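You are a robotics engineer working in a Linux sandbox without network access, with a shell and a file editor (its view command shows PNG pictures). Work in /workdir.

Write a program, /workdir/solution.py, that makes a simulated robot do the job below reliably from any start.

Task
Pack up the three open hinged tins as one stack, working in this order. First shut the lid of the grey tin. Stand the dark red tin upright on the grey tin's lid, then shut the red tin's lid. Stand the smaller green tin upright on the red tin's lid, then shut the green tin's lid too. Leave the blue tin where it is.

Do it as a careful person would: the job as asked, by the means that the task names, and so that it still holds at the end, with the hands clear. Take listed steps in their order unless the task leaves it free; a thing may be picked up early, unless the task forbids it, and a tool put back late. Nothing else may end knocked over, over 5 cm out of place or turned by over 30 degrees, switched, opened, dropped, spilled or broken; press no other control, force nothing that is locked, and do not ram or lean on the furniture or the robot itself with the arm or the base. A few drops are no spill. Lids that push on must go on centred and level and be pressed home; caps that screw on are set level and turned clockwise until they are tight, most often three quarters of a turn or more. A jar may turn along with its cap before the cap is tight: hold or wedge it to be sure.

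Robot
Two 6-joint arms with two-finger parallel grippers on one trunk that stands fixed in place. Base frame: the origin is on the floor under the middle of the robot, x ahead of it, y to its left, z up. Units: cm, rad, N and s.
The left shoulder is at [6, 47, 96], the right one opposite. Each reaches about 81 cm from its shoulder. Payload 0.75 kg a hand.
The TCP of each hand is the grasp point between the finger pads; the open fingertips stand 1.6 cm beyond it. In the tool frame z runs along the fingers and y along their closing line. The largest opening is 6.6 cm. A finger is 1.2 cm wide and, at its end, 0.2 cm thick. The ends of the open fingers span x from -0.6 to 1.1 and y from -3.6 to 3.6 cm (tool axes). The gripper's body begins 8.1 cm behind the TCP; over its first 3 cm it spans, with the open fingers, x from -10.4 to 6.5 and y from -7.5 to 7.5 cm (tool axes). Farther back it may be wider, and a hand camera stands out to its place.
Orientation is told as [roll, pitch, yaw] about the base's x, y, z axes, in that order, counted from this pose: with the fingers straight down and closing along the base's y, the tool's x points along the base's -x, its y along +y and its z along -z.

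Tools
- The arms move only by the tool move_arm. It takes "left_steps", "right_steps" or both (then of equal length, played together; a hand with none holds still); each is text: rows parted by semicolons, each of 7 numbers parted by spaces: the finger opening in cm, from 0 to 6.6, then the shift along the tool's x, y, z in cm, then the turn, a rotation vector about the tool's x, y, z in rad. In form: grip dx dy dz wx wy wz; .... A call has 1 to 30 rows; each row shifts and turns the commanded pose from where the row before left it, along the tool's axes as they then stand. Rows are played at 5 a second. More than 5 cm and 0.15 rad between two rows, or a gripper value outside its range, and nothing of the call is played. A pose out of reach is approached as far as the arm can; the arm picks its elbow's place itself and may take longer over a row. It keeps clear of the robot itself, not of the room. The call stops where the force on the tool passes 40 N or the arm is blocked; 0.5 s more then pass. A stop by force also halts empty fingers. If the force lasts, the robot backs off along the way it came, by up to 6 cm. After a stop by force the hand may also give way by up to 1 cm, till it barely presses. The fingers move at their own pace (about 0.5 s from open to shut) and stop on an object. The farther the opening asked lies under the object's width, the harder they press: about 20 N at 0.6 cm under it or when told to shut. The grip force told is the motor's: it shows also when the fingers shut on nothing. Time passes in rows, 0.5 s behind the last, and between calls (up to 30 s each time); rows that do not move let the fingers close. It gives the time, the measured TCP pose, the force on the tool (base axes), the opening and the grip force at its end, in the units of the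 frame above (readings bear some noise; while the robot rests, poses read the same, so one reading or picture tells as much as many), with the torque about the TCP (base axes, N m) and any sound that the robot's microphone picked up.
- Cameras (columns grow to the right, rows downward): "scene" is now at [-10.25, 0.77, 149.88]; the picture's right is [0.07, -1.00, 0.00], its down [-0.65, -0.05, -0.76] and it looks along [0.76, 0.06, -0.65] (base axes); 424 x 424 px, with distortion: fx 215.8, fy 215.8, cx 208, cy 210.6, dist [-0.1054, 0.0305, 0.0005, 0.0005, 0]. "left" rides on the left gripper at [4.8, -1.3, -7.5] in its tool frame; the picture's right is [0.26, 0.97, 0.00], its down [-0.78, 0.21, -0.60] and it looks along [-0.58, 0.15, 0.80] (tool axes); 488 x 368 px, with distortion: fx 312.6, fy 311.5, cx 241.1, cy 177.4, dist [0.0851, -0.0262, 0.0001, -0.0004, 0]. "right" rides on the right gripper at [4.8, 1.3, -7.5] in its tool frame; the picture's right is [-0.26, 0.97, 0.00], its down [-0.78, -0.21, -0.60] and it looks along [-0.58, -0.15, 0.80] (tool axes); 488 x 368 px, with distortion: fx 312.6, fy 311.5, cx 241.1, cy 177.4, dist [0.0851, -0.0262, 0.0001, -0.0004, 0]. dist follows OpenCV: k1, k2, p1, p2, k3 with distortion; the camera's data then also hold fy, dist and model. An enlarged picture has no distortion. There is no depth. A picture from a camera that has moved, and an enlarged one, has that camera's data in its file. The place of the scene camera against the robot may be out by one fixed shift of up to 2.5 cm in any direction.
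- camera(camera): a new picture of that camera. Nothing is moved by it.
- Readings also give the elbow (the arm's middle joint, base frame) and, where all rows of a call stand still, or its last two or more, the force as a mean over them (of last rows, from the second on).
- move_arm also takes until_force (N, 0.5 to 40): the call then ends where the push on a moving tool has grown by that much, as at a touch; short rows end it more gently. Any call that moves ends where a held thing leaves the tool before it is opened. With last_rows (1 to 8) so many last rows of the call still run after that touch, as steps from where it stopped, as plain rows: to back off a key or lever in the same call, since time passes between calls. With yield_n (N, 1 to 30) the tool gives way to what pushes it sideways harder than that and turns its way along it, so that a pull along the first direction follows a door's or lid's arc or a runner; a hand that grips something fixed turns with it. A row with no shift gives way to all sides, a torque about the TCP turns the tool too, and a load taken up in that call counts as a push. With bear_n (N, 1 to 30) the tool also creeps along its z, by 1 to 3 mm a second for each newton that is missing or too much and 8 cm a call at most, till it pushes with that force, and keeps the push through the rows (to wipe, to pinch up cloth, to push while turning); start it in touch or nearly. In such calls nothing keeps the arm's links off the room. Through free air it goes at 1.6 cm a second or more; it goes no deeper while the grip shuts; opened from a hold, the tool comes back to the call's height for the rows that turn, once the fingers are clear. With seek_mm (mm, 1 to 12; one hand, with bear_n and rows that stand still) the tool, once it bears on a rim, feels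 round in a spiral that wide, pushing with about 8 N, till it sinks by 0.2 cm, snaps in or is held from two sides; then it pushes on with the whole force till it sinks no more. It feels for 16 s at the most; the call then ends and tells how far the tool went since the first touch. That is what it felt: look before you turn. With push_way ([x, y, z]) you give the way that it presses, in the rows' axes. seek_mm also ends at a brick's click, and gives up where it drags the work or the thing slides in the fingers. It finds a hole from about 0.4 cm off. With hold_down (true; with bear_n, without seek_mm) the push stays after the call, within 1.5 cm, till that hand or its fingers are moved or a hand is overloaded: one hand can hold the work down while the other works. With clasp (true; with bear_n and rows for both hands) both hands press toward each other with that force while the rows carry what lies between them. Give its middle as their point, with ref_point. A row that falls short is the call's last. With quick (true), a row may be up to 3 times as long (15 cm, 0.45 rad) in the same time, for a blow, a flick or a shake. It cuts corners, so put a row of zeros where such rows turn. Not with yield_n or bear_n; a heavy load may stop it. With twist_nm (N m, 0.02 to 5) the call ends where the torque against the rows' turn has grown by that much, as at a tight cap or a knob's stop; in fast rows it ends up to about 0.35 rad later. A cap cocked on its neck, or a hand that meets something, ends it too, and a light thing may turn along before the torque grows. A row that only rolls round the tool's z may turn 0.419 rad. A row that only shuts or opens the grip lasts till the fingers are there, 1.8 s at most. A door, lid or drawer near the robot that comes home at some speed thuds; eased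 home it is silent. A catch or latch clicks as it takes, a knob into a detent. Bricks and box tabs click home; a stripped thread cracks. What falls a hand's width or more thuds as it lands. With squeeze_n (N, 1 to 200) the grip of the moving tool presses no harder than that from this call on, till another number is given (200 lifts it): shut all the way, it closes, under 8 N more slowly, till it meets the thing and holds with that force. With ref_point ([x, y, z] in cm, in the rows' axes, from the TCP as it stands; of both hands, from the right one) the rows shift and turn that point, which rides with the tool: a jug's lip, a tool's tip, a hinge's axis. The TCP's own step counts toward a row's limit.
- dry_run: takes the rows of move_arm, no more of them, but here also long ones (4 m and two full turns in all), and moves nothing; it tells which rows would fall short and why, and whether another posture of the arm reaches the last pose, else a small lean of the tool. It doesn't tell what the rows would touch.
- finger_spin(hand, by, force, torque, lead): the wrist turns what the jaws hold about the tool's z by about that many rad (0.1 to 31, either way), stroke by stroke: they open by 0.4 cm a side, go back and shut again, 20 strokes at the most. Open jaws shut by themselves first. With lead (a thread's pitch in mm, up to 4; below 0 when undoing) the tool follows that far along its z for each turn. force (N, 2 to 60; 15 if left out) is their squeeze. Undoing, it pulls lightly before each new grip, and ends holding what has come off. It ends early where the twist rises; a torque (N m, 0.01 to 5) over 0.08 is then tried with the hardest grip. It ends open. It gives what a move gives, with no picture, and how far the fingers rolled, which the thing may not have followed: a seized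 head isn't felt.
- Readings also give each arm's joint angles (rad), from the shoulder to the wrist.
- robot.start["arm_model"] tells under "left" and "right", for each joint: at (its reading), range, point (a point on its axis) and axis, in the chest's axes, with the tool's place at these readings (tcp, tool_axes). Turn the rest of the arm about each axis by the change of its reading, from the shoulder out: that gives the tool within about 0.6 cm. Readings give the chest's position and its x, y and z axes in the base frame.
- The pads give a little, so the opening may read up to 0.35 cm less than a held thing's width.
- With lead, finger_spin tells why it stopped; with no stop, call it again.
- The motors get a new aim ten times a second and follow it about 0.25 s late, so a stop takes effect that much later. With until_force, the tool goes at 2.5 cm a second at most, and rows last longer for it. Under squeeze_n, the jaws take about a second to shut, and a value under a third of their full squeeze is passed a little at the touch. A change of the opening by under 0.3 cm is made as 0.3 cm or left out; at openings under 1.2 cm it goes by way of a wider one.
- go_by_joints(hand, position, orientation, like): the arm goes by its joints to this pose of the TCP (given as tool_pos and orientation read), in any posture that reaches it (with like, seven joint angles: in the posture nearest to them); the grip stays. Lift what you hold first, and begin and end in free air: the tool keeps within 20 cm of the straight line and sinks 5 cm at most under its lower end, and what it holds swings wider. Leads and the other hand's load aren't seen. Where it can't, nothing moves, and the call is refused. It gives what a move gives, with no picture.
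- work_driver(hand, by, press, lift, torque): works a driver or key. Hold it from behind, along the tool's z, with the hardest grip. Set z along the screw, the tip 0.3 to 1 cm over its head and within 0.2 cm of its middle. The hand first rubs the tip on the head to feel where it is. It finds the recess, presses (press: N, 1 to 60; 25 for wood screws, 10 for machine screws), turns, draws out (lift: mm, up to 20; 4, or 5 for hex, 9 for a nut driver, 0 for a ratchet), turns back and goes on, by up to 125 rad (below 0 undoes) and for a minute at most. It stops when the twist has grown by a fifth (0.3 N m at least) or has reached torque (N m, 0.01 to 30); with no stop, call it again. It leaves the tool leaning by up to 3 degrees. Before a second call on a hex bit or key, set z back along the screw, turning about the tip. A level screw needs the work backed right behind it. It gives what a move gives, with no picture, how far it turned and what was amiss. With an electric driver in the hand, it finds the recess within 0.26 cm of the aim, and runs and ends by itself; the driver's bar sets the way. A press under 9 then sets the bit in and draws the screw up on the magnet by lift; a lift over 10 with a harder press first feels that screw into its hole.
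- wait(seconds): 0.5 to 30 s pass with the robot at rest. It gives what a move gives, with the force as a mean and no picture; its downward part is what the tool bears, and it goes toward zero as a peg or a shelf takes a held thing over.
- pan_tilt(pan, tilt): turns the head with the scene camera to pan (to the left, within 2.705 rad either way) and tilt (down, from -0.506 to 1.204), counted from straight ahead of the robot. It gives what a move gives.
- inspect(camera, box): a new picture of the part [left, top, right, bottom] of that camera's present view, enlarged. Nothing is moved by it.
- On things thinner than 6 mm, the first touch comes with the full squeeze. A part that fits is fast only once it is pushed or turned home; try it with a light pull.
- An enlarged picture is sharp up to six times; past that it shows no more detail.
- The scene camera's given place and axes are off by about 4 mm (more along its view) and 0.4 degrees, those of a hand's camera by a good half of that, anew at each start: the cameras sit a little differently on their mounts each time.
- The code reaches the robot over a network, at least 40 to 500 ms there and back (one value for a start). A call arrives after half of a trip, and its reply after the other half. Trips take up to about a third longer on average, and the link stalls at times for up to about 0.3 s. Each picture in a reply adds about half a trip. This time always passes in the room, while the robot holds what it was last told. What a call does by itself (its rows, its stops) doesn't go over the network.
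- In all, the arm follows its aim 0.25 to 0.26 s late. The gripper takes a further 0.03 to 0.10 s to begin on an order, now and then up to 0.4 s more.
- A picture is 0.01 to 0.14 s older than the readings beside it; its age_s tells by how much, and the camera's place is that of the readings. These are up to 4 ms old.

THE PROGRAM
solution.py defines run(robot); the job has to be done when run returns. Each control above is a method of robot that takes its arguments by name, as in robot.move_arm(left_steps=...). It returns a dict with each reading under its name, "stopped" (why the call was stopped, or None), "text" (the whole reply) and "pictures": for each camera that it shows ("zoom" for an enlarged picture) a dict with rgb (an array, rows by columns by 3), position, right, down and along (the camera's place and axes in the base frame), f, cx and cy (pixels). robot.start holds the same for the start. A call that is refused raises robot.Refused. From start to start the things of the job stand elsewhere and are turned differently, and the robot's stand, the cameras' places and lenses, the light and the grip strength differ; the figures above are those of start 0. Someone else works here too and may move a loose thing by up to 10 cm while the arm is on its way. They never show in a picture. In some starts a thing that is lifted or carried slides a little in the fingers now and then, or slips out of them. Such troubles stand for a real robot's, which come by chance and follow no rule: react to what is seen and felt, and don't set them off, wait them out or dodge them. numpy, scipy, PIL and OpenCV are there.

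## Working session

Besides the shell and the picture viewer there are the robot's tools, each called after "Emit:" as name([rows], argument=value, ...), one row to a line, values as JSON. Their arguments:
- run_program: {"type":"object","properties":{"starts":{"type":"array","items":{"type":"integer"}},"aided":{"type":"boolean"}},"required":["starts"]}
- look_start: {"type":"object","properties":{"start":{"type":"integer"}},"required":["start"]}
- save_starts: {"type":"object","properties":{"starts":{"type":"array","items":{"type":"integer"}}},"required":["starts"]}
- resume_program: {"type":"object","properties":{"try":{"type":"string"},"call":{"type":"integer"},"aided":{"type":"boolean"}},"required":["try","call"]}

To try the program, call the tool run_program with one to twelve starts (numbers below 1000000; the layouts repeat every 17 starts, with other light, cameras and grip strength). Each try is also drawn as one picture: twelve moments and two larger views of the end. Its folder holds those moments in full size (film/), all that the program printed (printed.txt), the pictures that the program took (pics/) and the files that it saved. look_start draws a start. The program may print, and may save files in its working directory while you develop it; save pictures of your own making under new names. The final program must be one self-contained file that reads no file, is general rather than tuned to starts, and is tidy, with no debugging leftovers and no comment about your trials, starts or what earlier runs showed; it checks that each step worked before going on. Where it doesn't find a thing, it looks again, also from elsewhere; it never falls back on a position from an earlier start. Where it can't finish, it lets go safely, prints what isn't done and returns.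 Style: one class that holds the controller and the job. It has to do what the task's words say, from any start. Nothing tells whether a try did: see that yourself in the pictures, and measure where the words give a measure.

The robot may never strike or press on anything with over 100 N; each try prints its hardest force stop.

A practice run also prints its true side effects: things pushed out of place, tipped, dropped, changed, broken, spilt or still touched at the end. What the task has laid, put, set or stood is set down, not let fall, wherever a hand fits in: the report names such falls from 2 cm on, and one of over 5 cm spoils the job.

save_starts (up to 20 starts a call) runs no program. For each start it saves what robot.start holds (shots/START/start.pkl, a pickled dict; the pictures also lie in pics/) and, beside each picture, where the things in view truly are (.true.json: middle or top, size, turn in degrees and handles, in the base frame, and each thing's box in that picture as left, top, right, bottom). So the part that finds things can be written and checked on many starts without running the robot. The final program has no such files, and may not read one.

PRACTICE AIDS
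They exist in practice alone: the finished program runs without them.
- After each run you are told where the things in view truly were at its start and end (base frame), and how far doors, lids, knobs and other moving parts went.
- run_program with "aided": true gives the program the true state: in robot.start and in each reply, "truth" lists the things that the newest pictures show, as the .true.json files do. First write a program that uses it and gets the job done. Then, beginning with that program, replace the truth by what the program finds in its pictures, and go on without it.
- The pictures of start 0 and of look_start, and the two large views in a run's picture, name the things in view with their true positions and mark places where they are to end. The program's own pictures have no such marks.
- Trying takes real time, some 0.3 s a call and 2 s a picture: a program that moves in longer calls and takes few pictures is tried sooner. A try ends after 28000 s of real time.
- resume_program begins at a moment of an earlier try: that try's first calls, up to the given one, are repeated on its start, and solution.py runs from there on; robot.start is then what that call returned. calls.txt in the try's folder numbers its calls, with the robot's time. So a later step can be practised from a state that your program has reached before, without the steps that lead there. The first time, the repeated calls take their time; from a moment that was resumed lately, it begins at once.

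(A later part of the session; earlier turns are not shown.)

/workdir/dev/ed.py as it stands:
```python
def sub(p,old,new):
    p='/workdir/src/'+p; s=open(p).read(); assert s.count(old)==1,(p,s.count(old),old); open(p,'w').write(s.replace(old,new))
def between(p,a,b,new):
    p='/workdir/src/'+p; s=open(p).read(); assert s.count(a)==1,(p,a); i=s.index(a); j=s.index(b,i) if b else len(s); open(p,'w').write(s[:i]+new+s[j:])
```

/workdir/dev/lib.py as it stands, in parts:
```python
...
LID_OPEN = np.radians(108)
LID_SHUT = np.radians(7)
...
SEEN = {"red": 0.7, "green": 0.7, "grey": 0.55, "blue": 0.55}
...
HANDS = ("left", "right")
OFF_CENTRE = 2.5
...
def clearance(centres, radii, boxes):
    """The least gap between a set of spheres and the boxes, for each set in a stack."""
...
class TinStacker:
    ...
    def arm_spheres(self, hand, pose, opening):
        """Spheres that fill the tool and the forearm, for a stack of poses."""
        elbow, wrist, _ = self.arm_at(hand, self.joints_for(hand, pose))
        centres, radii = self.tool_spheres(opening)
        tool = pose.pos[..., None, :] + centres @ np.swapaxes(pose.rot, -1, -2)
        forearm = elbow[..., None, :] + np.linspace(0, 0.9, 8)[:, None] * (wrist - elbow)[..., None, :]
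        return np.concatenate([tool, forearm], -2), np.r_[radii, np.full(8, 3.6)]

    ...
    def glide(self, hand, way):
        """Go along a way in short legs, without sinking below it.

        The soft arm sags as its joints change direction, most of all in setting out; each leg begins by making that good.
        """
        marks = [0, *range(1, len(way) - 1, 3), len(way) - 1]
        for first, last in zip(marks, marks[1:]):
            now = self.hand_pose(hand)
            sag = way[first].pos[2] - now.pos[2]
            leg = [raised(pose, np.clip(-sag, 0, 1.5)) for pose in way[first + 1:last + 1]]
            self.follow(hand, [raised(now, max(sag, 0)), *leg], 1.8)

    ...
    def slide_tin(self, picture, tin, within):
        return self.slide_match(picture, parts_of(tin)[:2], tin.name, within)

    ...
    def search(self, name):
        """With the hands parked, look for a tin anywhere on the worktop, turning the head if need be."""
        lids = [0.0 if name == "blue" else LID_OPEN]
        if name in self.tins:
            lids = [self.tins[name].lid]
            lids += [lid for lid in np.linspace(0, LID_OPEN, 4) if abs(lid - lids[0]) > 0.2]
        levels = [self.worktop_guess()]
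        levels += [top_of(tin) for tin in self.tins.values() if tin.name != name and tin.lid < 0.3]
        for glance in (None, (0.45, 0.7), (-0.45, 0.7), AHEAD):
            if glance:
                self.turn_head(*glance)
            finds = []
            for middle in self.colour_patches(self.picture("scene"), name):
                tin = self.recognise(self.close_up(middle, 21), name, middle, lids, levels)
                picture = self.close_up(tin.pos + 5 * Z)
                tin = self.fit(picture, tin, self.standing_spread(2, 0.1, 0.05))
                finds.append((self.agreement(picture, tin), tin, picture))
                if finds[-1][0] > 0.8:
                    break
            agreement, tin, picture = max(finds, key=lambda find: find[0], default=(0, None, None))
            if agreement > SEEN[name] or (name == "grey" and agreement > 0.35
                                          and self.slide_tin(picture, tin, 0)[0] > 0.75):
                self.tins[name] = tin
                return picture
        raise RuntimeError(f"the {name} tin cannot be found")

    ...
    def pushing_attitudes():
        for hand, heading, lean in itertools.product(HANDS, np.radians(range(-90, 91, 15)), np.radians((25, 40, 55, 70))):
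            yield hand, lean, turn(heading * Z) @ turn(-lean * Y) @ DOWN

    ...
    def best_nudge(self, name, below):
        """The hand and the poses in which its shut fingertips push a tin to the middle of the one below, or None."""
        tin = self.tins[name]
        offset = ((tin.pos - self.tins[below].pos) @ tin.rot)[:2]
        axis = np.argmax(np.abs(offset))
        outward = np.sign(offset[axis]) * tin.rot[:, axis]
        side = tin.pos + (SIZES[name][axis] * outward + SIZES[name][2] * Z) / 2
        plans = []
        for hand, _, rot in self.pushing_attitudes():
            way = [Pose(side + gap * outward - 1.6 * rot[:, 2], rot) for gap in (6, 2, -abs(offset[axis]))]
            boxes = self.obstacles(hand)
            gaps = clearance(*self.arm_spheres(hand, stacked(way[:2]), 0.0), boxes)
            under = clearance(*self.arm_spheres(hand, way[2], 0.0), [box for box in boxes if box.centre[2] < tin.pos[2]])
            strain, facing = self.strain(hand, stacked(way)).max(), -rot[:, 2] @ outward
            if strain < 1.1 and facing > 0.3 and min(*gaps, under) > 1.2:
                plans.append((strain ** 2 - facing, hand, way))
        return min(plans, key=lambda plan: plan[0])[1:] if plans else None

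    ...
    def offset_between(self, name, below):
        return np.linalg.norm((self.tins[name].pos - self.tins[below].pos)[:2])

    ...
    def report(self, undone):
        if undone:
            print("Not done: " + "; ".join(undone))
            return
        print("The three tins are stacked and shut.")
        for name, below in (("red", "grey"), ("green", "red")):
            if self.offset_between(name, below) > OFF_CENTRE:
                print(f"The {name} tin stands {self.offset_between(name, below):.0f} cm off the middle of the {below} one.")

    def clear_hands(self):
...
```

```bash
cd /workdir/dev && python3 - <<'E'
from ed import *
sub('10_arm.py','''        The soft arm sags as its joints change direction, most of all in setting out; each leg begins by making that good.
''','''        The soft arm sags as its joints change direction, most of all in setting out; each leg first makes that good.
''')
sub('40_plan.py','''        for hand, heading, lean in itertools.product(HANDS, np.radians(range(-90, 91, 15)), np.radians((25, 40, 55, 70))):
''','''        headings, leans = np.radians(range(-90, 91, 15)), np.radians((25, 40, 55, 70))
        for hand, heading, lean in itertools.product(HANDS, headings, leans):
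''')
sub('40_plan.py','''            under = clearance(*self.arm_spheres(hand, way[2], 0.0), [box for box in boxes if box.centre[2] < tin.pos[2]])
''','''            lower = [box for box in boxes if box.centre[2] < tin.pos[2]]
            under = clearance(*self.arm_spheres(hand, way[2], 0.0), lower)
''')
sub('50_job.py','''            if self.offset_between(name, below) > OFF_CENTRE:
                print(f"The {name} tin stands {self.offset_between(name, below):.0f} cm off the middle of the {below} one.")
''','''            offset = self.offset_between(name, below)
            if offset > OFF_CENTRE:
                print(f"The {name} tin stands {offset:.0f} cm off the middle of the {below} one.")
''')
sub('30_look.py','''            if agreement > SEEN[name] or (name == "grey" and agreement > 0.35
                                          and self.slide_tin(picture, tin, 0)[0] > 0.75):
''','''            is_odd = tin is not None and abs(tin.lid - lids[0]) > 0.2 and LID_SHUT < tin.lid < LID_OPEN - 0.2
            fills_outline = name == "grey" and agreement > 0.35 and self.slide_tin(picture, tin, 0)[0] > 0.75
            if agreement > SEEN[name] + 0.07 * is_odd or fills_outline:
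''')
E
cd .. && awk 'length>120' src/*.py; ./build.sh dev; python3 -m pyflakes dev/lib.py 2>/dev/null | head
```

```text
1322 solution.py
```

Emit:
run_program(starts=[351135,223280,602453,977802,756877,75256,347022,790131,378158,397604,913623,777584])

```text
start 351135: the program ran to its end; ended at 289 s after 246 calls; force stops 0; side effects: none; picture: runs/029_start351135/film.png
truly, at the start (base frame, cm): pocket change tin lid middle [34.6, 10.0, 101.4], turned to 108.0 degrees (shut 0.0, open 108.0); mending tin middle [38.9, 28.0, 94.2], turned 90.0 degrees; mending tin lid middle [32.6, 28.0, 101.4], turned to 108.0 degrees (shut 0.0, open 108.0); plant label tin middle [36.0, -15.5, 94.7], turned -87.0 degrees; plant label tin lid middle [41.6, -15.2, 101.9], turned to 108.0 degrees (shut 0.0, open 108.0); thread spool middle [40.2, 23.1, 93.6], turned 97.0 degrees; thread spool middle [40.2, 27.4, 93.6], turned 83.0 degrees; pocket change tin middle [40.9, 10.0, 94.2], turned 90.0 degrees; brass token middle [42.8, 13.2, 92.0], turned 86.0 degrees; brass token middle [42.7, 9.1, 92.0], turned 93.0 degrees; brass token middle [42.5, 5.4, 92.0], turned 90.0 degrees; plant label middle [37.7, -15.3, 92.0], turned -87.0 degrees
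truly, at the end (base frame, cm): pocket change tin lid middle [41.1, 10.0, 97.3], turned to -0.0 degrees (shut 0.0, open 108.0); mending tin middle [41.1, 9.9, 100.5], turned 90.0 degrees; mending tin lid middle [41.2, 9.9, 103.6], turned to -0.0 degrees (shut 0.0, open 108.0); plant label tin middle [41.2, 9.9, 107.3], turned 90.0 degrees; plant label tin lid middle [41.4, 9.9, 110.9], turned to -0.0 degrees (shut 0.0, open 108.0); thread spool middle [42.4, 9.3, 99.9], turned 83.0 degrees
truly, parts that move: pocket change tin lid turns from 0 (shut) to 108 (open) degrees: 108 at the start, -0 to 108 on the way, -0 at the end; mending tin lid turns from 0 (shut) to 108 (open) degrees: 108 at the start, -0 to 108 on the way, -0 at the end; plant label tin lid turns from 0 (shut) to 108 (open) degrees: 108 at the start, -0 to 108 on the way, -0 at the end; flower bulb tin lid turns from 0 (shut) to 108 (open) degrees: -0 at the start, -0 to -0 on the way, -0 at the end; food box cabinet drawer slides from 0 (shut) to 392 (open) mm: 0 at the start, 0 to 0 on the way, 0 at the end; pan cabinet drawer slides from 0 (shut) to 392 (open) mm: 0 at the start, 0 to 0 on the way, 0 at the end
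The three tins are stacked and shut.

start 223280: the program ran to its end; ended at 233 s after 212 calls; force stops 0; side effects: none; picture: runs/029_start223280/film.png
truly, at the start (base frame, cm): pocket change tin lid middle [27.5, 5.0, 101.4], turned to 108.0 degrees (shut 0.0, open 108.0); mending tin middle [31.8, 23.0, 94.2], turned 90.0 degrees; mending tin lid middle [25.5, 23.0, 101.4], turned to 108.0 degrees (shut 0.0, open 108.0); plant label tin middle [39.6, -15.3, 94.7], turned -14.0 degrees; plant label tin lid middle [40.9, -9.8, 101.9], turned to 108.0 degrees (shut 0.0, open 108.0); thread spool middle [33.1, 22.4, 93.6], turned 83.0 degrees; thread spool middle [33.1, 18.1, 93.6], turned 97.0 degrees; plant label middle [38.9, -17.5, 92.0], turned -14.0 degrees; plant label middle [39.4, -15.6, 92.0], turned -13.0 degrees; plant label middle [39.9, -13.6, 92.0], turned -14.0 degrees; pan cabinet drawer middle [48.5, 39.0, 77.0], slid to 0.0 (shut 0.0, open 39.2)
truly, at the end (base frame, cm): pocket change tin lid middle [34.0, 5.0, 97.3], turned to -0.0 degrees (shut 0.0, open 108.0); mending tin middle [33.9, 4.9, 100.5], turned 89.0 degrees; mending tin lid middle [34.0, 4.9, 103.6], turned to -0.0 degrees (shut 0.0, open 108.0); plant label tin middle [34.2, 5.1, 107.3], turned 88.0 degrees; plant label tin lid middle [34.4, 5.1, 110.9], turned to -0.0 degrees (shut 0.0, open 108.0)
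truly, parts that move: pocket change tin lid turns from 0 (shut) to 108 (open) degrees: 108 at the start, -0 to 108 on the way, -0 at the end; mending tin lid turns from 0 (shut) to 108 (open) degrees: 108 at the start, -0 to 108 on the way, -0 at the end; plant label tin lid turns from 0 (shut) to 108 (open) degrees: 108 at the start, 0 to 108 on the way, -0 at the end; pan cabinet drawer slides from 0 (shut) to 392 (open) mm: 0 at the start, 0 to 0 on the way, 0 at the end; flower bulb tin lid turns from 0 (shut) to 108 (open) degrees: -0 at the start, -0 to -0 on the way, -0 at the end; food box cabinet drawer slides from 0 (shut) to 392 (open) mm: 0 at the start, 0 to 0 on the way, 0 at the end
The three tins are stacked and shut.

start 602453: the program ran to its end; ended at 312 s after 238 calls; force stops 0; side effects: none; picture: runs/029_start602453/film.png
truly, at the start (base frame, cm): pocket change tin lid middle [46.7, 17.2, 101.4], turned to 108.0 degrees (shut 0.0, open 108.0); mending tin middle [51.0, 35.2, 94.2], turned 90.0 degrees; mending tin lid middle [44.7, 35.2, 101.4], turned to 108.0 degrees (shut 0.0, open 108.0); plant label tin middle [37.0, -0.3, 94.7], turned 174.0 degrees; plant label tin lid middle [36.4, -5.9, 101.9], turned to 108.0 degrees (shut 0.0, open 108.0); thread spool middle [52.3, 30.3, 93.6], turned 97.0 degrees; thread spool middle [52.3, 34.6, 93.6], turned 83.0 degrees; pocket change tin middle [53.0, 17.2, 94.2], turned 90.0 degrees; plant label middle [37.4, 2.0, 92.0], turned 174.0 degrees; plant label middle [37.2, 0.0, 92.0], turned 175.0 degrees; plant label middle [37.0, -2.0, 92.0], turned 174.0 degrees
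truly, at the end (base frame, cm): pocket change tin lid middle [53.2, 17.2, 97.3], turned to -0.0 degrees (shut 0.0, open 108.0); mending tin middle [53.4, 17.0, 100.5], turned 90.0 degrees; mending tin lid middle [53.6, 17.0, 103.6], turned to -0.0 degrees (shut 0.0, open 108.0); plant label tin middle [53.6, 16.9, 107.3], turned 90.0 degrees; plant label tin lid middle [53.9, 16.9, 110.9], turned to -0.0 degrees (shut 0.0, open 108.0)
truly, parts that move: pocket change tin lid turns from 0 (shut) to 108 (open) degrees: 108 at the start, -0 to 108 on the way, -0 at the end; mending tin lid turns from 0 (shut) to 108 (open) degrees: 108 at the start, -0 to 108 on the way, -0 at the end; plant label tin lid turns from 0 (shut) to 108 (open) degrees: 108 at the start, -0 to 108 on the way, -0 at the end; pan cabinet drawer slides from 0 (shut) to 392 (open) mm: 0 at the start, 0 to 0 on the way, 0 at the end; flower bulb tin lid turns from 0 (shut) to 108 (open) degrees: -0 at the start, -0 to -0 on the way, -0 at the end; food box cabinet drawer slides from 0 (shut) to 392 (open) mm: 0 at the start, 0 to 0 on the way, 0 at the end
The three tins are stacked and shut.

start 977802: the program ran to its end; ended at 255 s after 207 calls; force stops 0; side effects: none; picture: runs/029_start977802/film.png
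truly, at the start (base frame, cm): pocket change tin lid middle [46.7, 15.6, 101.4], turned to 108.0 degrees (shut 0.0, open 108.0); mending tin middle [51.0, 33.6, 94.2], turned 90.0 degrees; mending tin lid middle [44.7, 33.6, 101.4], turned to 108.0 degrees (shut 0.0, open 108.0); plant label tin middle [42.9, -8.8, 94.7], turned 89.0 degrees; plant label tin lid middle [37.3, -8.8, 101.9], turned to 108.0 degrees (shut 0.0, open 108.0); thread spool middle [52.3, 28.7, 93.6], turned 97.0 degrees; thread spool middle [52.3, 33.0, 93.6], turned 83.0 degrees; pocket change tin middle [53.0, 15.6, 94.2], turned 90.0 degrees
truly, at the end (base frame, cm): pocket change tin lid middle [53.2, 15.6, 97.3], turned to -0.0 degrees (shut 0.0, open 108.0); mending tin middle [53.5, 15.7, 100.5], turned 90.0 degrees; mending tin lid middle [53.7, 15.7, 103.6], turned to -0.0 degrees (shut 0.0, open 108.0); plant label tin middle [54.0, 15.8, 107.3], turned 89.0 degrees; plant label tin lid middle [54.2, 15.8, 110.9], turned to -0.0 degrees (shut 0.0, open 108.0)
truly, parts that move: pocket change tin lid turns from 0 (shut) to 108 (open) degrees: 108 at the start, -0 to 108 on the way, -0 at the end; mending tin lid turns from 0 (shut) to 108 (open) degrees: 108 at the start, -0 to 108 on the way, -0 at the end; plant label tin lid turns from 0 (shut) to 108 (open) degrees: 108 at the start, -0 to 108 on the way, -0 at the end; flower bulb tin lid turns from 0 (shut) to 108 (open) degrees: -0 at the start, -0 to -0 on the way, -0 at the end; food box cabinet drawer slides from 0 (shut) to 392 (open) mm: 0 at the start, 0 to 0 on the way, 0 at the end; pan cabinet drawer slides from 0 (shut) to 392 (open) mm: 0 at the start, 0 to 0 on the way, 0 at the end
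The three tins are stacked and shut.

start 756877: the program ran to its end; ended at 290 s after 241 calls; force stops 0; side effects: none; picture: runs/029_start756877/film.png
truly, at the start (base frame, cm): pocket change tin lid middle [41.7, 10.0, 101.4], turned to 108.0 degrees (shut 0.0, open 108.0); mending tin middle [46.0, 28.0, 94.2], turned 90.0 degrees; mending tin lid middle [39.7, 28.0, 101.4], turned to 108.0 degrees (shut 0.0, open 108.0); plant label tin middle [49.5, -10.8, 94.7], turned 14.0 degrees; plant label tin lid middle [48.2, -5.3, 101.9], turned to 108.0 degrees (shut 0.0, open 108.0)
truly, at the end (base frame, cm): pocket change tin lid middle [48.2, 10.0, 97.3], turned to -0.0 degrees (shut 0.0, open 108.0); mending tin middle [48.5, 9.9, 100.5], turned 90.0 degrees; mending tin lid middle [48.6, 9.9, 103.6], turned to -0.0 degrees (shut 0.0, open 108.0); plant label tin middle [48.6, 10.0, 107.3], turned 89.0 degrees; plant label tin lid middle [48.8, 10.0, 110.9], turned to -0.0 degrees (shut 0.0, open 108.0)
truly, parts that move: pocket change tin lid turns from 0 (shut) to 108 (open) degrees: 108 at the start, -0 to 108 on the way, -0 at the end; mending tin lid turns from 0 (shut) to 108 (open) degrees: 108 at the start, -0 to 108 on the way, -0 at the end; plant label tin lid turns from 0 (shut) to 108 (open) degrees: 108 at the start, -0 to 108 on the way, -0 at the end; flower bulb tin lid turns from 0 (shut) to 108 (open) degrees: -0 at the start, -0 to -0 on the way, -0 at the end; pan cabinet drawer slides from 0 (shut) to 392 (open) mm: 0 at the start, 0 to 0 on the way, 0 at the end; food box cabinet drawer slides from 0 (shut) to 392 (open) mm: 0 at the start, 0 to 0 on the way, 0 at the end
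The three tins are stacked and shut.

start 75256: the program ran to its end; ended at 131 s after 114 calls; force stops 1, the hardest at 40 N; side effects: coins tin tipped; brass token tipped; brass token tipped; brass token tipped; coins tin was pushed out of place; picture: runs/029_start75256/film.png
truly, at the start (base frame, cm): pocket change tin lid middle [46.7, 0.1, 101.4], turned to 108.0 degrees (shut 0.0, open 108.0); mending tin middle [51.0, 18.1, 94.2], turned 90.0 degrees; mending tin lid middle [44.7, 18.1, 101.4], turned to 108.0 degrees (shut 0.0, open 108.0); plant label tin middle [60.3, -21.8, 94.7], turned 33.0 degrees; plant label tin lid middle [57.3, -17.1, 101.9], turned to 108.0 degrees (shut 0.0, open 108.0); pan cabinet drawer middle [48.5, 49.0, 77.0], slid to 0.0 (shut 0.0, open 39.2)
truly, at the end (base frame, cm): pocket change tin lid middle [52.3, -0.1, 91.8], turned to 97.2 degrees (shut 0.0, open 108.0); mending tin middle [51.0, 18.1, 94.2], turned 90.0 degrees; mending tin lid middle [44.7, 18.1, 101.4], turned to 108.0 degrees (shut 0.0, open 108.0); plant label tin middle [60.3, -21.8, 94.7], turned 33.0 degrees; plant label tin lid middle [57.3, -17.1, 101.9], turned to 108.0 degrees (shut 0.0, open 108.0)
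truly, parts that move: pocket change tin lid turns from 0 (shut) to 108 (open) degrees: 108 at the start, 91.5 to 108 on the way, 97.2 at the end; mending tin lid turns from 0 (shut) to 108 (open) degrees: 108 at the start, 108 to 108 on the way, 108 at the end; plant label tin lid turns from 0 (shut) to 108 (open) degrees: 108 at the start, 108 to 108 on the way, 108 at the end; pan cabinet drawer slides from 0 (shut) to 392 (open) mm: 0 at the start, 0 to 0 on the way, 0 at the end; food box cabinet drawer slides from 0 (shut) to 392 (open) mm: 0 at the start, 0 to 0 on the way, 0 at the end; flower bulb tin lid turns from 0 (shut) to 108 (open) degrees: -0 at the start, -0 to -0 on the way, -0 at the end
Setback: the right arm was stopped: stopped in row 5 (right hand): the force on the tool passed its limit at 40 N (the readings are from after the stop); the commanded pose is now the measured one
Setback: no hand reaches the grey tin's lid
Setback: no hand reaches the grey tin's lid
Setback: no hand reaches the grey tin's lid
Setback: no hand reaches the grey tin's lid
Setback: no hand reaches the grey tin's lid
Setback: no hand reaches the grey tin's lid
Setback: no hand reaches the grey tin's lid
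Setback: no hand reaches the grey tin's lid
Not done: shut the grey tin; stand the red tin on the grey one; shut the red tin; stand the green tin on the red one; shut the green tin

start 347022: the program ran to its end; ended at 322 s after 241 calls; force stops 0; side effects: none; picture: runs/029_start347022/film.png
truly, at the start (base frame, cm): pocket change tin lid middle [46.7, 12.0, 101.4], turned to 108.0 degrees (shut 0.0, open 108.0); mending tin middle [51.0, 30.0, 94.2], turned 90.0 degrees; mending tin lid middle [44.7, 30.0, 101.4], turned to 108.0 degrees (shut 0.0, open 108.0); plant label tin middle [50.8, -8.7, 94.7], turned 34.0 degrees; plant label tin lid middle [47.6, -4.1, 101.9], turned to 108.0 degrees (shut 0.0, open 108.0); thread spool middle [52.3, 25.1, 93.6], turned 97.0 degrees; thread spool middle [52.3, 29.4, 93.6], turned 83.0 degrees; pocket change tin middle [53.0, 12.0, 94.2], turned 90.0 degrees
truly, at the end (base frame, cm): pocket change tin lid middle [53.2, 12.0, 97.3], turned to -0.0 degrees (shut 0.0, open 108.0); mending tin middle [53.2, 11.8, 100.5], turned 90.0 degrees; mending tin lid middle [53.3, 11.8, 103.6], turned to -0.0 degrees (shut 0.0, open 108.0); plant label tin middle [53.3, 11.7, 107.3], turned 88.0 degrees; plant label tin lid middle [53.5, 11.7, 110.9], turned to -0.0 degrees (shut 0.0, open 108.0)
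truly, parts that move: pocket change tin lid turns from 0 (shut) to 108 (open) degrees: 108 at the start, -0 to 108 on the way, -0 at the end; mending tin lid turns from 0 (shut) to 108 (open) degrees: 108 at the start, -0 to 108 on the way, -0 at the end; plant label tin lid turns from 0 (shut) to 108 (open) degrees: 108 at the start, -0 to 108 on the way, -0 at the end; food box cabinet drawer slides from 0 (shut) to 392 (open) mm: 0 at the start, 0 to 0 on the way, 0 at the end; flower bulb tin lid turns from 0 (shut) to 108 (open) degrees: -0 at the start, -0 to -0 on the way, -0 at the end; pan cabinet drawer slides from 0 (shut) to 392 (open) mm: 0 at the start, 0 to 0 on the way, 0 at the end
The three tins are stacked and shut.

start 790131: the program ran to its end; ended at 297 s after 245 calls; force stops 0; side effects: none; picture: runs/029_start790131/film.png
truly, at the start (base frame, cm): pocket change tin lid middle [32.1, 5.0, 101.4], turned to 108.0 degrees (shut 0.0, open 108.0); mending tin middle [36.4, 23.0, 94.2], turned 90.0 degrees; mending tin lid middle [30.1, 23.0, 101.4], turned to 108.0 degrees (shut 0.0, open 108.0); plant label tin middle [40.3, -14.2, 94.7], turned -10.0 degrees; plant label tin lid middle [41.3, -8.7, 101.9], turned to 108.0 degrees (shut 0.0, open 108.0); thread spool middle [37.7, 18.1, 93.6], turned 97.0 degrees; thread spool middle [37.7, 22.4, 93.6], turned 83.0 degrees; pocket change tin middle [38.4, 5.0, 94.2], turned 90.0 degrees; brass token middle [40.3, 8.2, 92.0], turned 86.0 degrees; brass token middle [40.2, 4.1, 92.0], turned 93.0 degrees; brass token middle [40.0, 0.4, 92.0], turned 90.0 degrees; plant label middle [40.1, -14.5, 92.0], turned -9.0 degrees; flower bulb tin lid middle [60.6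, 5.0, 98.4], turned to -0.0 degrees (shut 0.0, open 108.0); flower bulb tin middle [60.4, 5.0, 94.7], turned 90.0 degrees
truly, at the end (base frame, cm): pocket change tin lid middle [38.6, 5.0, 97.3], turned to -0.0 degrees (shut 0.0, open 108.0); mending tin middle [38.8, 5.0, 100.5], turned 91.0 degrees; mending tin lid middle [39.0, 5.0, 103.6], turned to -0.0 degrees (shut 0.0, open 108.0); plant label tin middle [39.1, 5.2, 107.3], turned 91.0 degrees; plant label tin lid middle [39.4, 5.2, 110.9], turned to -0.0 degrees (shut 0.0, open 108.0)
truly, parts that move: pocket change tin lid turns from 0 (shut) to 108 (open) degrees: 108 at the start, -0 to 108 on the way, -0 at the end; mending tin lid turns from 0 (shut) to 108 (open) degrees: 108 at the start, -0 to 108 on the way, -0 at the end; plant label tin lid turns from 0 (shut) to 108 (open) degrees: 108 at the start, -0 to 108 on the way, -0 at the end; flower bulb tin lid turns from 0 (shut) to 108 (open) degrees: -0 at the start, -0 to -0 on the way, -0 at the end; food box cabinet drawer slides from 0 (shut) to 392 (open) mm: 0 at the start, 0 to 0 on the way, 0 at the end; pan cabinet drawer slides from 0 (shut) to 392 (open) mm: 0 at the start, 0 to 0 on the way, 0 at the end
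The three tins are stacked and shut.

start 378158: the program ran to its end; ended at 269 s after 243 calls; force stops 0; side effects: none; picture: runs/029_start378158/film.png
truly, at the start (base frame, cm): pocket change tin lid middle [28.5, 5.0, 101.4], turned to 108.0 degrees (shut 0.0, open 108.0); mending tin middle [32.8, 23.0, 94.2], turned 90.0 degrees; mending tin lid middle [26.5, 23.0, 101.4], turned to 108.0 degrees (shut 0.0, open 108.0); plant label tin middle [43.7, -21.3, 94.7], turned 54.0 degrees; plant label tin lid middle [39.1, -18.0, 101.9], turned to 108.0 degrees (shut 0.0, open 108.0); thread spool middle [34.1, 18.1, 93.6], turned 97.0 degrees; pan cabinet drawer middle [48.5, 39.0, 77.0], slid to 0.0 (shut 0.0, open 39.2)
truly, at the end (base frame, cm): pocket change tin lid middle [35.0, 5.0, 97.3], turned to -0.0 degrees (shut 0.0, open 108.0); mending tin middle [35.4, 4.9, 100.5], turned 90.0 degrees; mending tin lid middle [35.5, 4.9, 103.6], turned to -0.0 degrees (shut 0.0, open 108.0); plant label tin middle [35.6, 5.4, 107.3], turned 90.0 degrees; plant label tin lid middle [35.8, 5.4, 110.9], turned to -0.0 degrees (shut 0.0, open 108.0)
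truly, parts that move: pocket change tin lid turns from 0 (shut) to 108 (open) degrees: 108 at the start, -0 to 108 on the way, -0 at the end; mending tin lid turns from 0 (shut) to 108 (open) degrees: 108 at the start, -0 to 108 on the way, -0 at the end; plant label tin lid turns from 0 (shut) to 108 (open) degrees: 108 at the start, -0 to 108 on the way, -0 at the end; pan cabinet drawer slides from 0 (shut) to 392 (open) mm: 0 at the start, 0 to 0 on the way, 0 at the end; flower bulb tin lid turns from 0 (shut) to 108 (open) degrees: -0 at the start, -0 to -0 on the way, -0 at the end; food box cabinet drawer slides from 0 (shut) to 392 (open) mm: 0 at the start, 0 to 0 on the way, 0 at the end
The three tins are stacked and shut.

start 397604: the program ran to its end; ended at 276 s after 238 calls; force stops 0; side effects: none; picture: runs/029_start397604/film.png
truly, at the start (base frame, cm): pocket change tin lid middle [46.7, 15.0, 101.4], turned to 108.0 degrees (shut 0.0, open 108.0); mending tin middle [51.0, 33.0, 94.2], turned 90.0 degrees; mending tin lid middle [44.7, 33.0, 101.4], turned to 108.0 degrees (shut 0.0, open 108.0); plant label tin middle [50.3, -5.0, 94.7], turned 19.0 degrees; plant label tin lid middle [48.5, 0.3, 101.9], turned to 108.0 degrees (shut 0.0, open 108.0); thread spool middle [52.3, 28.1, 93.6], turned 97.0 degrees; pocket change tin middle [53.0, 15.0, 94.2], turned 90.0 degrees; thread spool middle [52.3, 32.4, 93.6], turned 83.0 degrees
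truly, at the end (base frame, cm): pocket change tin lid middle [53.2, 15.0, 97.3], turned to -0.0 degrees (shut 0.0, open 108.0); mending tin middle [53.2, 15.1, 100.5], turned 90.0 degrees; mending tin lid middle [53.4, 15.1, 103.6], turned to -0.0 degrees (shut 0.0, open 108.0); plant label tin middle [53.5, 15.2, 107.3], turned 89.0 degrees; plant label tin lid middle [53.7, 15.2, 110.9], turned to -0.0 degrees (shut 0.0, open 108.0)
truly, parts that move: pocket change tin lid turns from 0 (shut) to 108 (open) degrees: 108 at the start, -0 to 108 on the way, -0 at the end; mending tin lid turns from 0 (shut) to 108 (open) degrees: 108 at the start, -0 to 108 on the way, -0 at the end; plant label tin lid turns from 0 (shut) to 108 (open) degrees: 108 at the start, -0 to 108 on the way, -0 at the end; food box cabinet drawer slides from 0 (shut) to 392 (open) mm: 0 at the start, 0 to 0 on the way, 0 at the end; flower bulb tin lid turns from 0 (shut) to 108 (open) degrees: -0 at the start, -0 to -0 on the way, -0 at the end; pan cabinet drawer slides from 0 (shut) to 392 (open) mm: 0 at the start, 0 to 0 on the way, 0 at the end
The three tins are stacked and shut.

start 913623: the program ran to its end; ended at 250 s after 200 calls; force stops 0; side effects: none; picture: runs/029_start913623/film.png
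truly, at the start (base frame, cm): pocket change tin lid middle [46.7, -10.4, 101.4], turned to 108.0 degrees (shut 0.0, open 108.0); mending tin middle [51.0, 7.6, 94.2], turned 90.0 degrees; mending tin lid middle [44.7, 7.6, 101.4], turned to 108.0 degrees (shut 0.0, open 108.0); plant label tin middle [44.3, -34.2, 94.7], turned 47.0 degrees; plant label tin lid middle [40.2, -30.4, 101.9], turned to 108.0 degrees (shut 0.0, open 108.0); plant label middle [45.9, -35.9, 92.0], turned 47.0 degrees; pan cabinet drawer middle [48.5, 39.0, 77.0], slid to 0.0 (shut 0.0, open 39.2)
truly, at the end (base frame, cm): pocket change tin lid middle [53.2, -10.4, 97.3], turned to -0.0 degrees (shut 0.0, open 108.0); mending tin middle [53.2, -10.3, 100.5], turned 91.0 degrees; mending tin lid middle [53.4, -10.3, 103.6], turned to -0.0 degrees (shut 0.0, open 108.0); plant label tin middle [53.7, -10.3, 107.3], turned 90.0 degrees; plant label tin lid middle [53.9, -10.3, 110.9], turned to -0.0 degrees (shut 0.0, open 108.0)
truly, parts that move: pocket change tin lid turns from 0 (shut) to 108 (open) degrees: 108 at the start, -0 to 108 on the way, -0 at the end; mending tin lid turns from 0 (shut) to 108 (open) degrees: 108 at the start, -0 to 108 on the way, -0 at the end; plant label tin lid turns from 0 (shut) to 108 (open) degrees: 108 at the start, -0 to 108 on the way, -0 at the end; pan cabinet drawer slides from 0 (shut) to 392 (open) mm: 0 at the start, 0 to 0 on the way, 0 at the end; food box cabinet drawer slides from 0 (shut) to 392 (open) mm: 0 at the start, 0 to 0 on the way, 0 at the end; flower bulb tin lid turns from 0 (shut) to 108 (open) degrees: -0 at the start, -0 to -0 on the way, -0 at the end
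The three tins are stacked and shut.

start 777584: the program ran to its end; ended at 368 s after 243 calls; force stops 0; side effects: none; picture: runs/029_start777584/film.png
truly, at the start (base frame, cm): pocket change tin lid middle [40.1, 5.0, 101.4], turned to 108.0 degrees (shut 0.0, open 108.0); mending tin middle [44.4, 23.0, 94.2], turned 90.0 degrees; mending tin lid middle [38.1, 23.0, 101.4], turned to 108.0 degrees (shut 0.0, open 108.0); plant label tin middle [51.7, -18.8, 94.7], turned -172.0 degrees; plant label tin lid middle [52.5, -24.4, 101.9], turned to 108.0 degrees (shut 0.0, open 108.0); thread spool middle [45.7, 18.1, 93.6], turned 97.0 degrees; plant label middle [52.1, -20.5, 92.0], turned -172.0 degrees; plant label middle [51.8, -18.5, 92.0], turned -172.0 degrees
truly, at the end (base frame, cm): pocket change tin lid middle [46.6, 5.0, 97.3], turned to -0.0 degrees (shut 0.0, open 108.0); mending tin middle [46.6, 4.7, 100.5], turned 90.0 degrees; mending tin lid middle [46.8, 4.7, 103.6], turned to -0.0 degrees (shut 0.0, open 108.0); plant label tin middle [46.8, 4.7, 107.3], turned 90.0 degrees; plant label tin lid middle [47.0, 4.7, 110.9], turned to -0.0 degrees (shut 0.0, open 108.0)
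truly, parts that move: pocket change tin lid turns from 0 (shut) to 108 (open) degrees: 108 at the start, -0 to 108 on the way, -0 at the end; mending tin lid turns from 0 (shut) to 108 (open) degrees: 108 at the start, -0 to 108 on the way, -0 at the end; plant label tin lid turns from 0 (shut) to 108 (open) degrees: 108 at the start, -0 to 108 on the way, -0 at the end; flower bulb tin lid turns from 0 (shut) to 108 (open) degrees: -0 at the start, -0 to -0 on the way, -0 at the end; food box cabinet drawer slides from 0 (shut) to 392 (open) mm: 0 at the start, 0 to 0 on the way, 0 at the end; pan cabinet drawer slides from 0 (shut) to 392 (open) mm: 0 at the start, 0 to 0 on the way, 0 at the end
The three tins are stacked and shut.
```

View /workdir/runs/029_start75256/film.png

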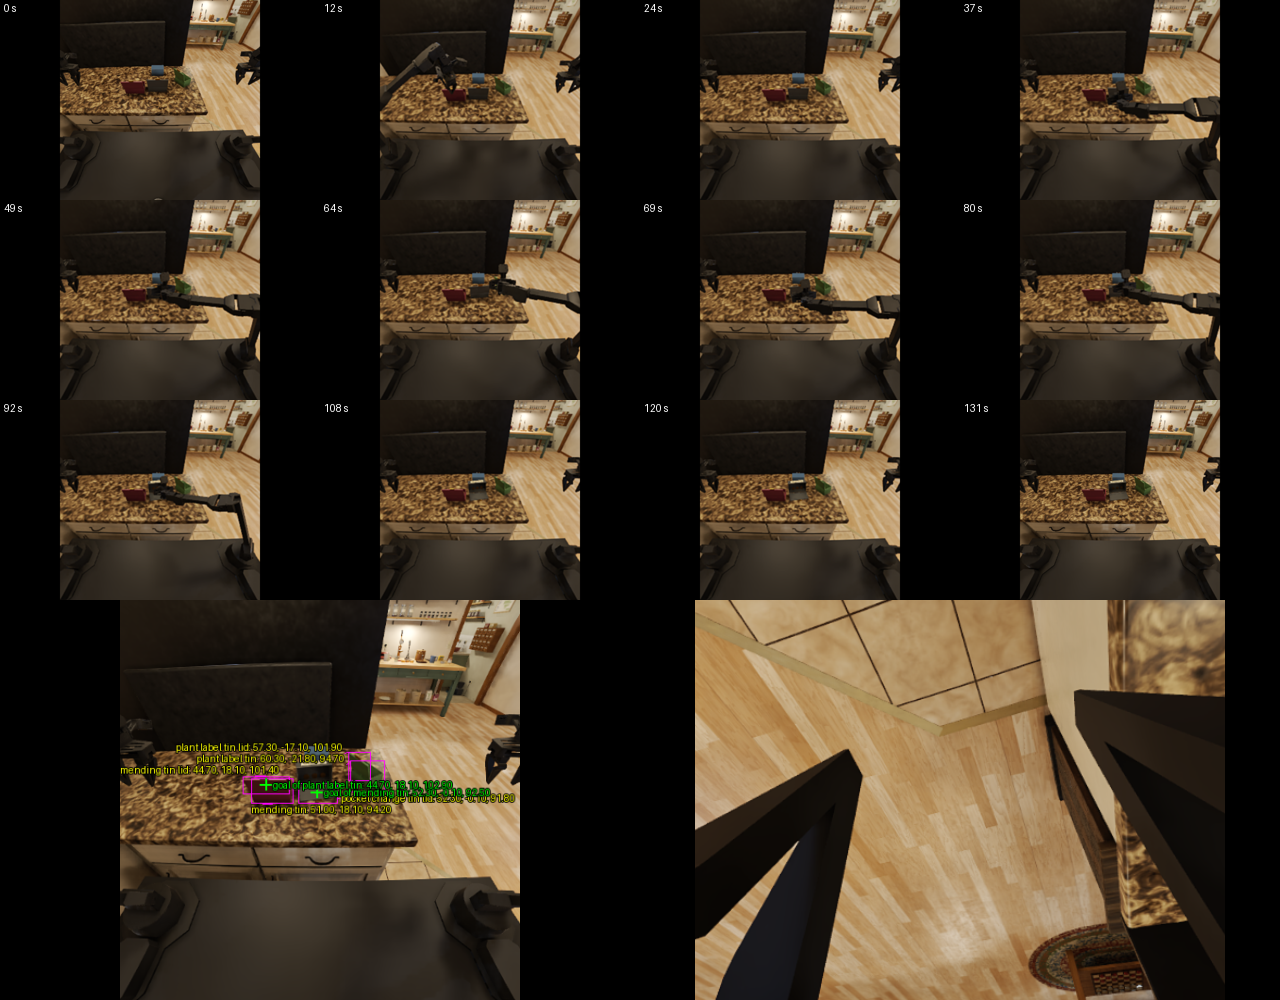

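```bash
cd /workdir && head -70 runs/029_start75256/log.txt | cut -c1-220; ls runs/029_start75256 runs/029_start75256/film
```

```text
   1.2  search#3  red [53.3  17.95 92.17] yaw 89.9 tilt 0.0 lid 108.1 ag 0.91  
   1.2  search#6  green [ 62.99 -22.45  91.96] yaw 32.4 tilt 0.0 lid 108.2 ag 1.00  
   1.2  search#9  grey [55.29 -0.18 92.16] yaw 89.9 tilt 0.0 lid 107.5 ag 1.00  
   1.2  search#12  blue [76.71 -0.28 92.8 ] yaw -90.0 tilt 0.0 lid -0.9 ag 0.61  
  11.7    mv l [ 29.76  14.81 117.17] err [ 0.22  0.2  -0.14] 0.7 F 25 str 0.72
  11.7  locate#13 left True [2.1  0.29 1.19] [ 2.44 -0.99 -0.71]
  15.3    mv l [ 30.1   47.28 119.2 ] err [ 0.51 -0.03 -0.29] 0.9 F 15 str 0.73
  15.3  track#14 True green [ 62.74 -22.36  92.16] yaw 32.3 tilt 0.0 lid 108.0 ag 1.00  
  15.3  track#15 True red [53.3  17.95 92.17] yaw 89.9 tilt 0.0 lid 108.2 ag 0.93  
  15.3  track#16 True grey [55.28 -0.18 92.17] yaw 89.8 tilt 0.0 lid 107.3 ag 1.00  
  15.3  track#17 True blue [77.72 -0.28 92.17] yaw -89.9 tilt 0.0 lid 5.4 ag 0.63  
  20.7    mv r [ 36.77 -21.45 117.17] err [-0.05 -0.26 -0.29] 0.6 F 19 str 0.35
  20.7  locate#18 right True [ 1.78 -0.06  0.81] [-0.4  -3.14 -3.16]
  24.1    mv r [ 29.78 -47.07 118.82] err [ 0.64  0.38 -0.25] 0.6 F 14 str 0.74
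  24.1  track#19 True green [ 62.74 -22.37  92.16] yaw 32.3 tilt 0.0 lid 108.0 ag 1.00  
  24.1  track#20 True red [53.3  17.95 92.17] yaw 89.8 tilt 0.0 lid 108.1 ag 0.93  
  24.1  track#21 True grey [55.28 -0.18 92.17] yaw 89.8 tilt 0.0 lid 107.3 ag 1.00  
  24.1  track#22 True blue [77.72 -0.28 92.18] yaw -89.9 tilt 0.0 lid 5.3 ag 0.63  
  24.1 SHUT grey call 28
  31.0    mv r [ 44.28 -11.81 111.32] err [-0.5  -0.52 -0.1 ] 0.9 F 16 str 0.00
  31.0  moved?#23 False grey [55.28 -0.18 92.17] yaw 89.8 tilt 0.0 lid 107.3 ag 1.00  
  33.1    mv r [ 38.97  -1.43 108.14] err [ 0.09 -0.08 -0.01] 0.2 F 16 str 0.00
  33.1  moved?#24 False grey [55.28 -0.18 92.17] yaw 89.8 tilt 0.0 lid 107.3 ag 0.31  
  35.1    mv r [ 42.15  -0.58 105.94] err [-0.32  0.34  0.06] 0.4 F 17 str 0.00
  35.1  tab#25 0.71 [ 0.24 -1.61 -0.22]
  37.2    jaws r 0.0 0.0 21.5
  38.9    mv r [ 44.24  -0.59 106.62] err [ 0.23  0.43 -1.37] 1.2 F 13 str 0.00
  40.2    mv r [ 44.24  -0.59 106.62] err [ 0.09  0.1  -0.42] 0.6 F 18 str 0.00
  41.3    mv r [ 44.24  -0.59 106.62] err [ 0.   -0.08 -0.01] 0.3 F 19 str 0.00
  43.5    mv r [ 47.67  -0.6  107.41] err [-0.47 -0.56  1.73] 1.6 F 17 str 0.00
  45.4    mv r [ 49.85  -0.61 107.39] err [ 0.31 -0.39  1.92] 2.2 F 18 str 0.00
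  47.1    mv r [ 48.24  -0.6  107.42] err [0.42 0.06 1.69] 1.7 F 20 str 0.00
  49.2    mv r [ 48.16  -0.6  105.41] err [-0.55  0.46  3.18] 3.5 F 36 str 0.00
  50.9    STOPPED stopped in row 5 (right hand): the force on the tool passed its limit at 40 N (the readings are from after the stop); the commanded pose is now the measured one call 43
  50.9 !! follow RuntimeError('the right arm was stopped: stopped in row 5 (right hand): the force on the tool passed its limit at 40 N (the readings are from after the stop); the commanded pose is now the measured on
  50.9 !! shut_lid RuntimeError('the right arm was stopped: stopped in row 5 (right hand): the force on the tool passed its limit at 40 N (the readings are from after the stop); the commanded pose is now the measured on
  55.7    mv r [ 29.78 -47.07 118.82] err [ 0.15 -0.5  -0.28] 0.9 F 15 str 0.73
  57.4  track#26 True green [ 62.75 -22.37  92.16] yaw 32.3 tilt 0.0 lid 108.0 ag 1.00  
  57.4  track#27 True red [53.29 17.95 92.17] yaw 89.9 tilt 0.0 lid 108.0 ag 0.98  
  57.4  track#28 True grey [57.24 -0.77 92.17] yaw 96.4 tilt 0.0 lid 106.5 ag 1.00  
  57.4  track#29 True blue [77.73 -0.28 92.18] yaw -90.1 tilt 0.0 lid 0.0 ag 0.74  
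  57.4 SHUT grey call 49
  64.0    mv r [ 47.12 -15.77 110.63] err [-0.41  0.01  0.63] 0.6 F 6 str 0.00
  64.0  moved?#30 False grey [57.24 -0.77 92.17] yaw 96.4 tilt 0.0 lid 106.5 ag 1.00  
  66.3    mv r [ 41.01  -3.35 108.14] err [-0.04 -0.12 -0.18] 0.5 F 6 str 0.00
  66.3  moved?#31 False grey [57.24 -0.77 92.17] yaw 96.4 tilt 0.0 lid 106.5 ag 0.62  
  68.2    mv r [ 44.18  -2.5  105.94] err [-0.25  0.09 -0.45] 0.7 F 17 str 0.00
  69.3    mv r [ 44.18  -2.5  105.94] err [ 0.06  0.12 -0.4 ] 0.4 F 13 str 0.00
  69.3  tab#32 0.70 [ 0.24 -1.6  -0.22]
  71.4    jaws r 0.0 0.0 21.3
  72.9    mv r [ 46.26  -2.27 106.62] err [ 0.06  0.18 -0.78] 0.7 F 3 str 0.00
  73.9    mv r [ 46.26  -2.27 106.62] err [ 0.14  0.23 -0.89] 0.9 F 15 str 0.00
  74.8    mv r [ 46.26  -2.27 106.62] err [0.11 0.07 0.1 ] 0.3 F 20 str 0.00
  76.8    mv r [ 49.66  -1.89 107.41] err [-0.46 -0.67  2.  ] 1.6 F 17 str 0.00
  78.7    mv r [ 51.83  -1.64 107.39] err [ 0.22 -0.25  1.82] 2.1 F 18 str 0.01
  80.4    mv r [ 50.23  -1.82 107.42] err [-0.01  0.58  0.93] 1.3 F 17 str 0.00
  82.3    mv r [ 50.15  -1.83 105.41] err [-0.19 -0.16 -2.12] 2.3 F 6 str 0.01
  84.8    mv r [ 53.62  -1.35 106.56] err [-0.07 -0.29 -0.63] 0.8 F 19 str 0.10
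  86.5    mv r [ 55.34  -1.16 105.73] err [-0.13 -0.02  0.11] 0.3 F 17 str 0.18
  88.0    mv r [ 56.38  -1.04 104.18] err [-0.01  0.12  0.04] 0.4 F 20 str 0.19
  89.5    mv r [ 56.91  -0.98 102.54] err [0.22 0.19 0.3 ] 0.6 F 10 str 0.25
  91.0    mv r [ 56.97  -0.97 101.27] err [0.13 0.01 0.18] 0.5 F 6 str 0.29
  92.3    mv r [ 56.85  -0.99 100.32] err [ 0.21 -0.13 -0.12] 0.2 F 6 str 0.29
  93.9    mv r [ 57.06  -1.11 102.7 ] err [-0.21  0.   -2.83] 3.0 F 8 str 0.28
  95.4    mv r [ 57.06  -1.11 102.7 ] err [ 0.01  0.12 -0.86] 0.7 F 10 str 0.26
  97.1    mv r [ 54.12  -1.72 105.84] err [ 0.11 -0.04  0.84] 1.1 F 22 str 0.15
 101.9    mv r [ 29.78 -47.07 118.82] err [ 0.18 -0.96  0.35] 1.9 F 12 str 0.77
 103.6  track#33 True green [ 62.75 -22.37  92.16] yaw 32.2 tilt 0.0 lid 108.0 ag 1.00  
 103.6  track#34 True red [53.31 17.96 92.17] yaw 89.8 tilt 0.0 lid 108.2 ag 0.98  
 103.6  track#35 False grey [57.24 -0.77 92.17] yaw 96.4 tilt 0.0 lid 0.0 ag 0.00  
runs/029_start75256:
calls.txt
film
film.png
hull.pkl
log.txt
pics
printed.txt
rec.pkl
solution.py

runs/029_start75256/film:
00_0s.png
01_12s.png
02_24s.png
03_37s.png
04_49s.png
05_64s.png
06_69s.png
07_80s.png
08_92s.png
09_108s.png
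10_120s.png
11_131s.png
```

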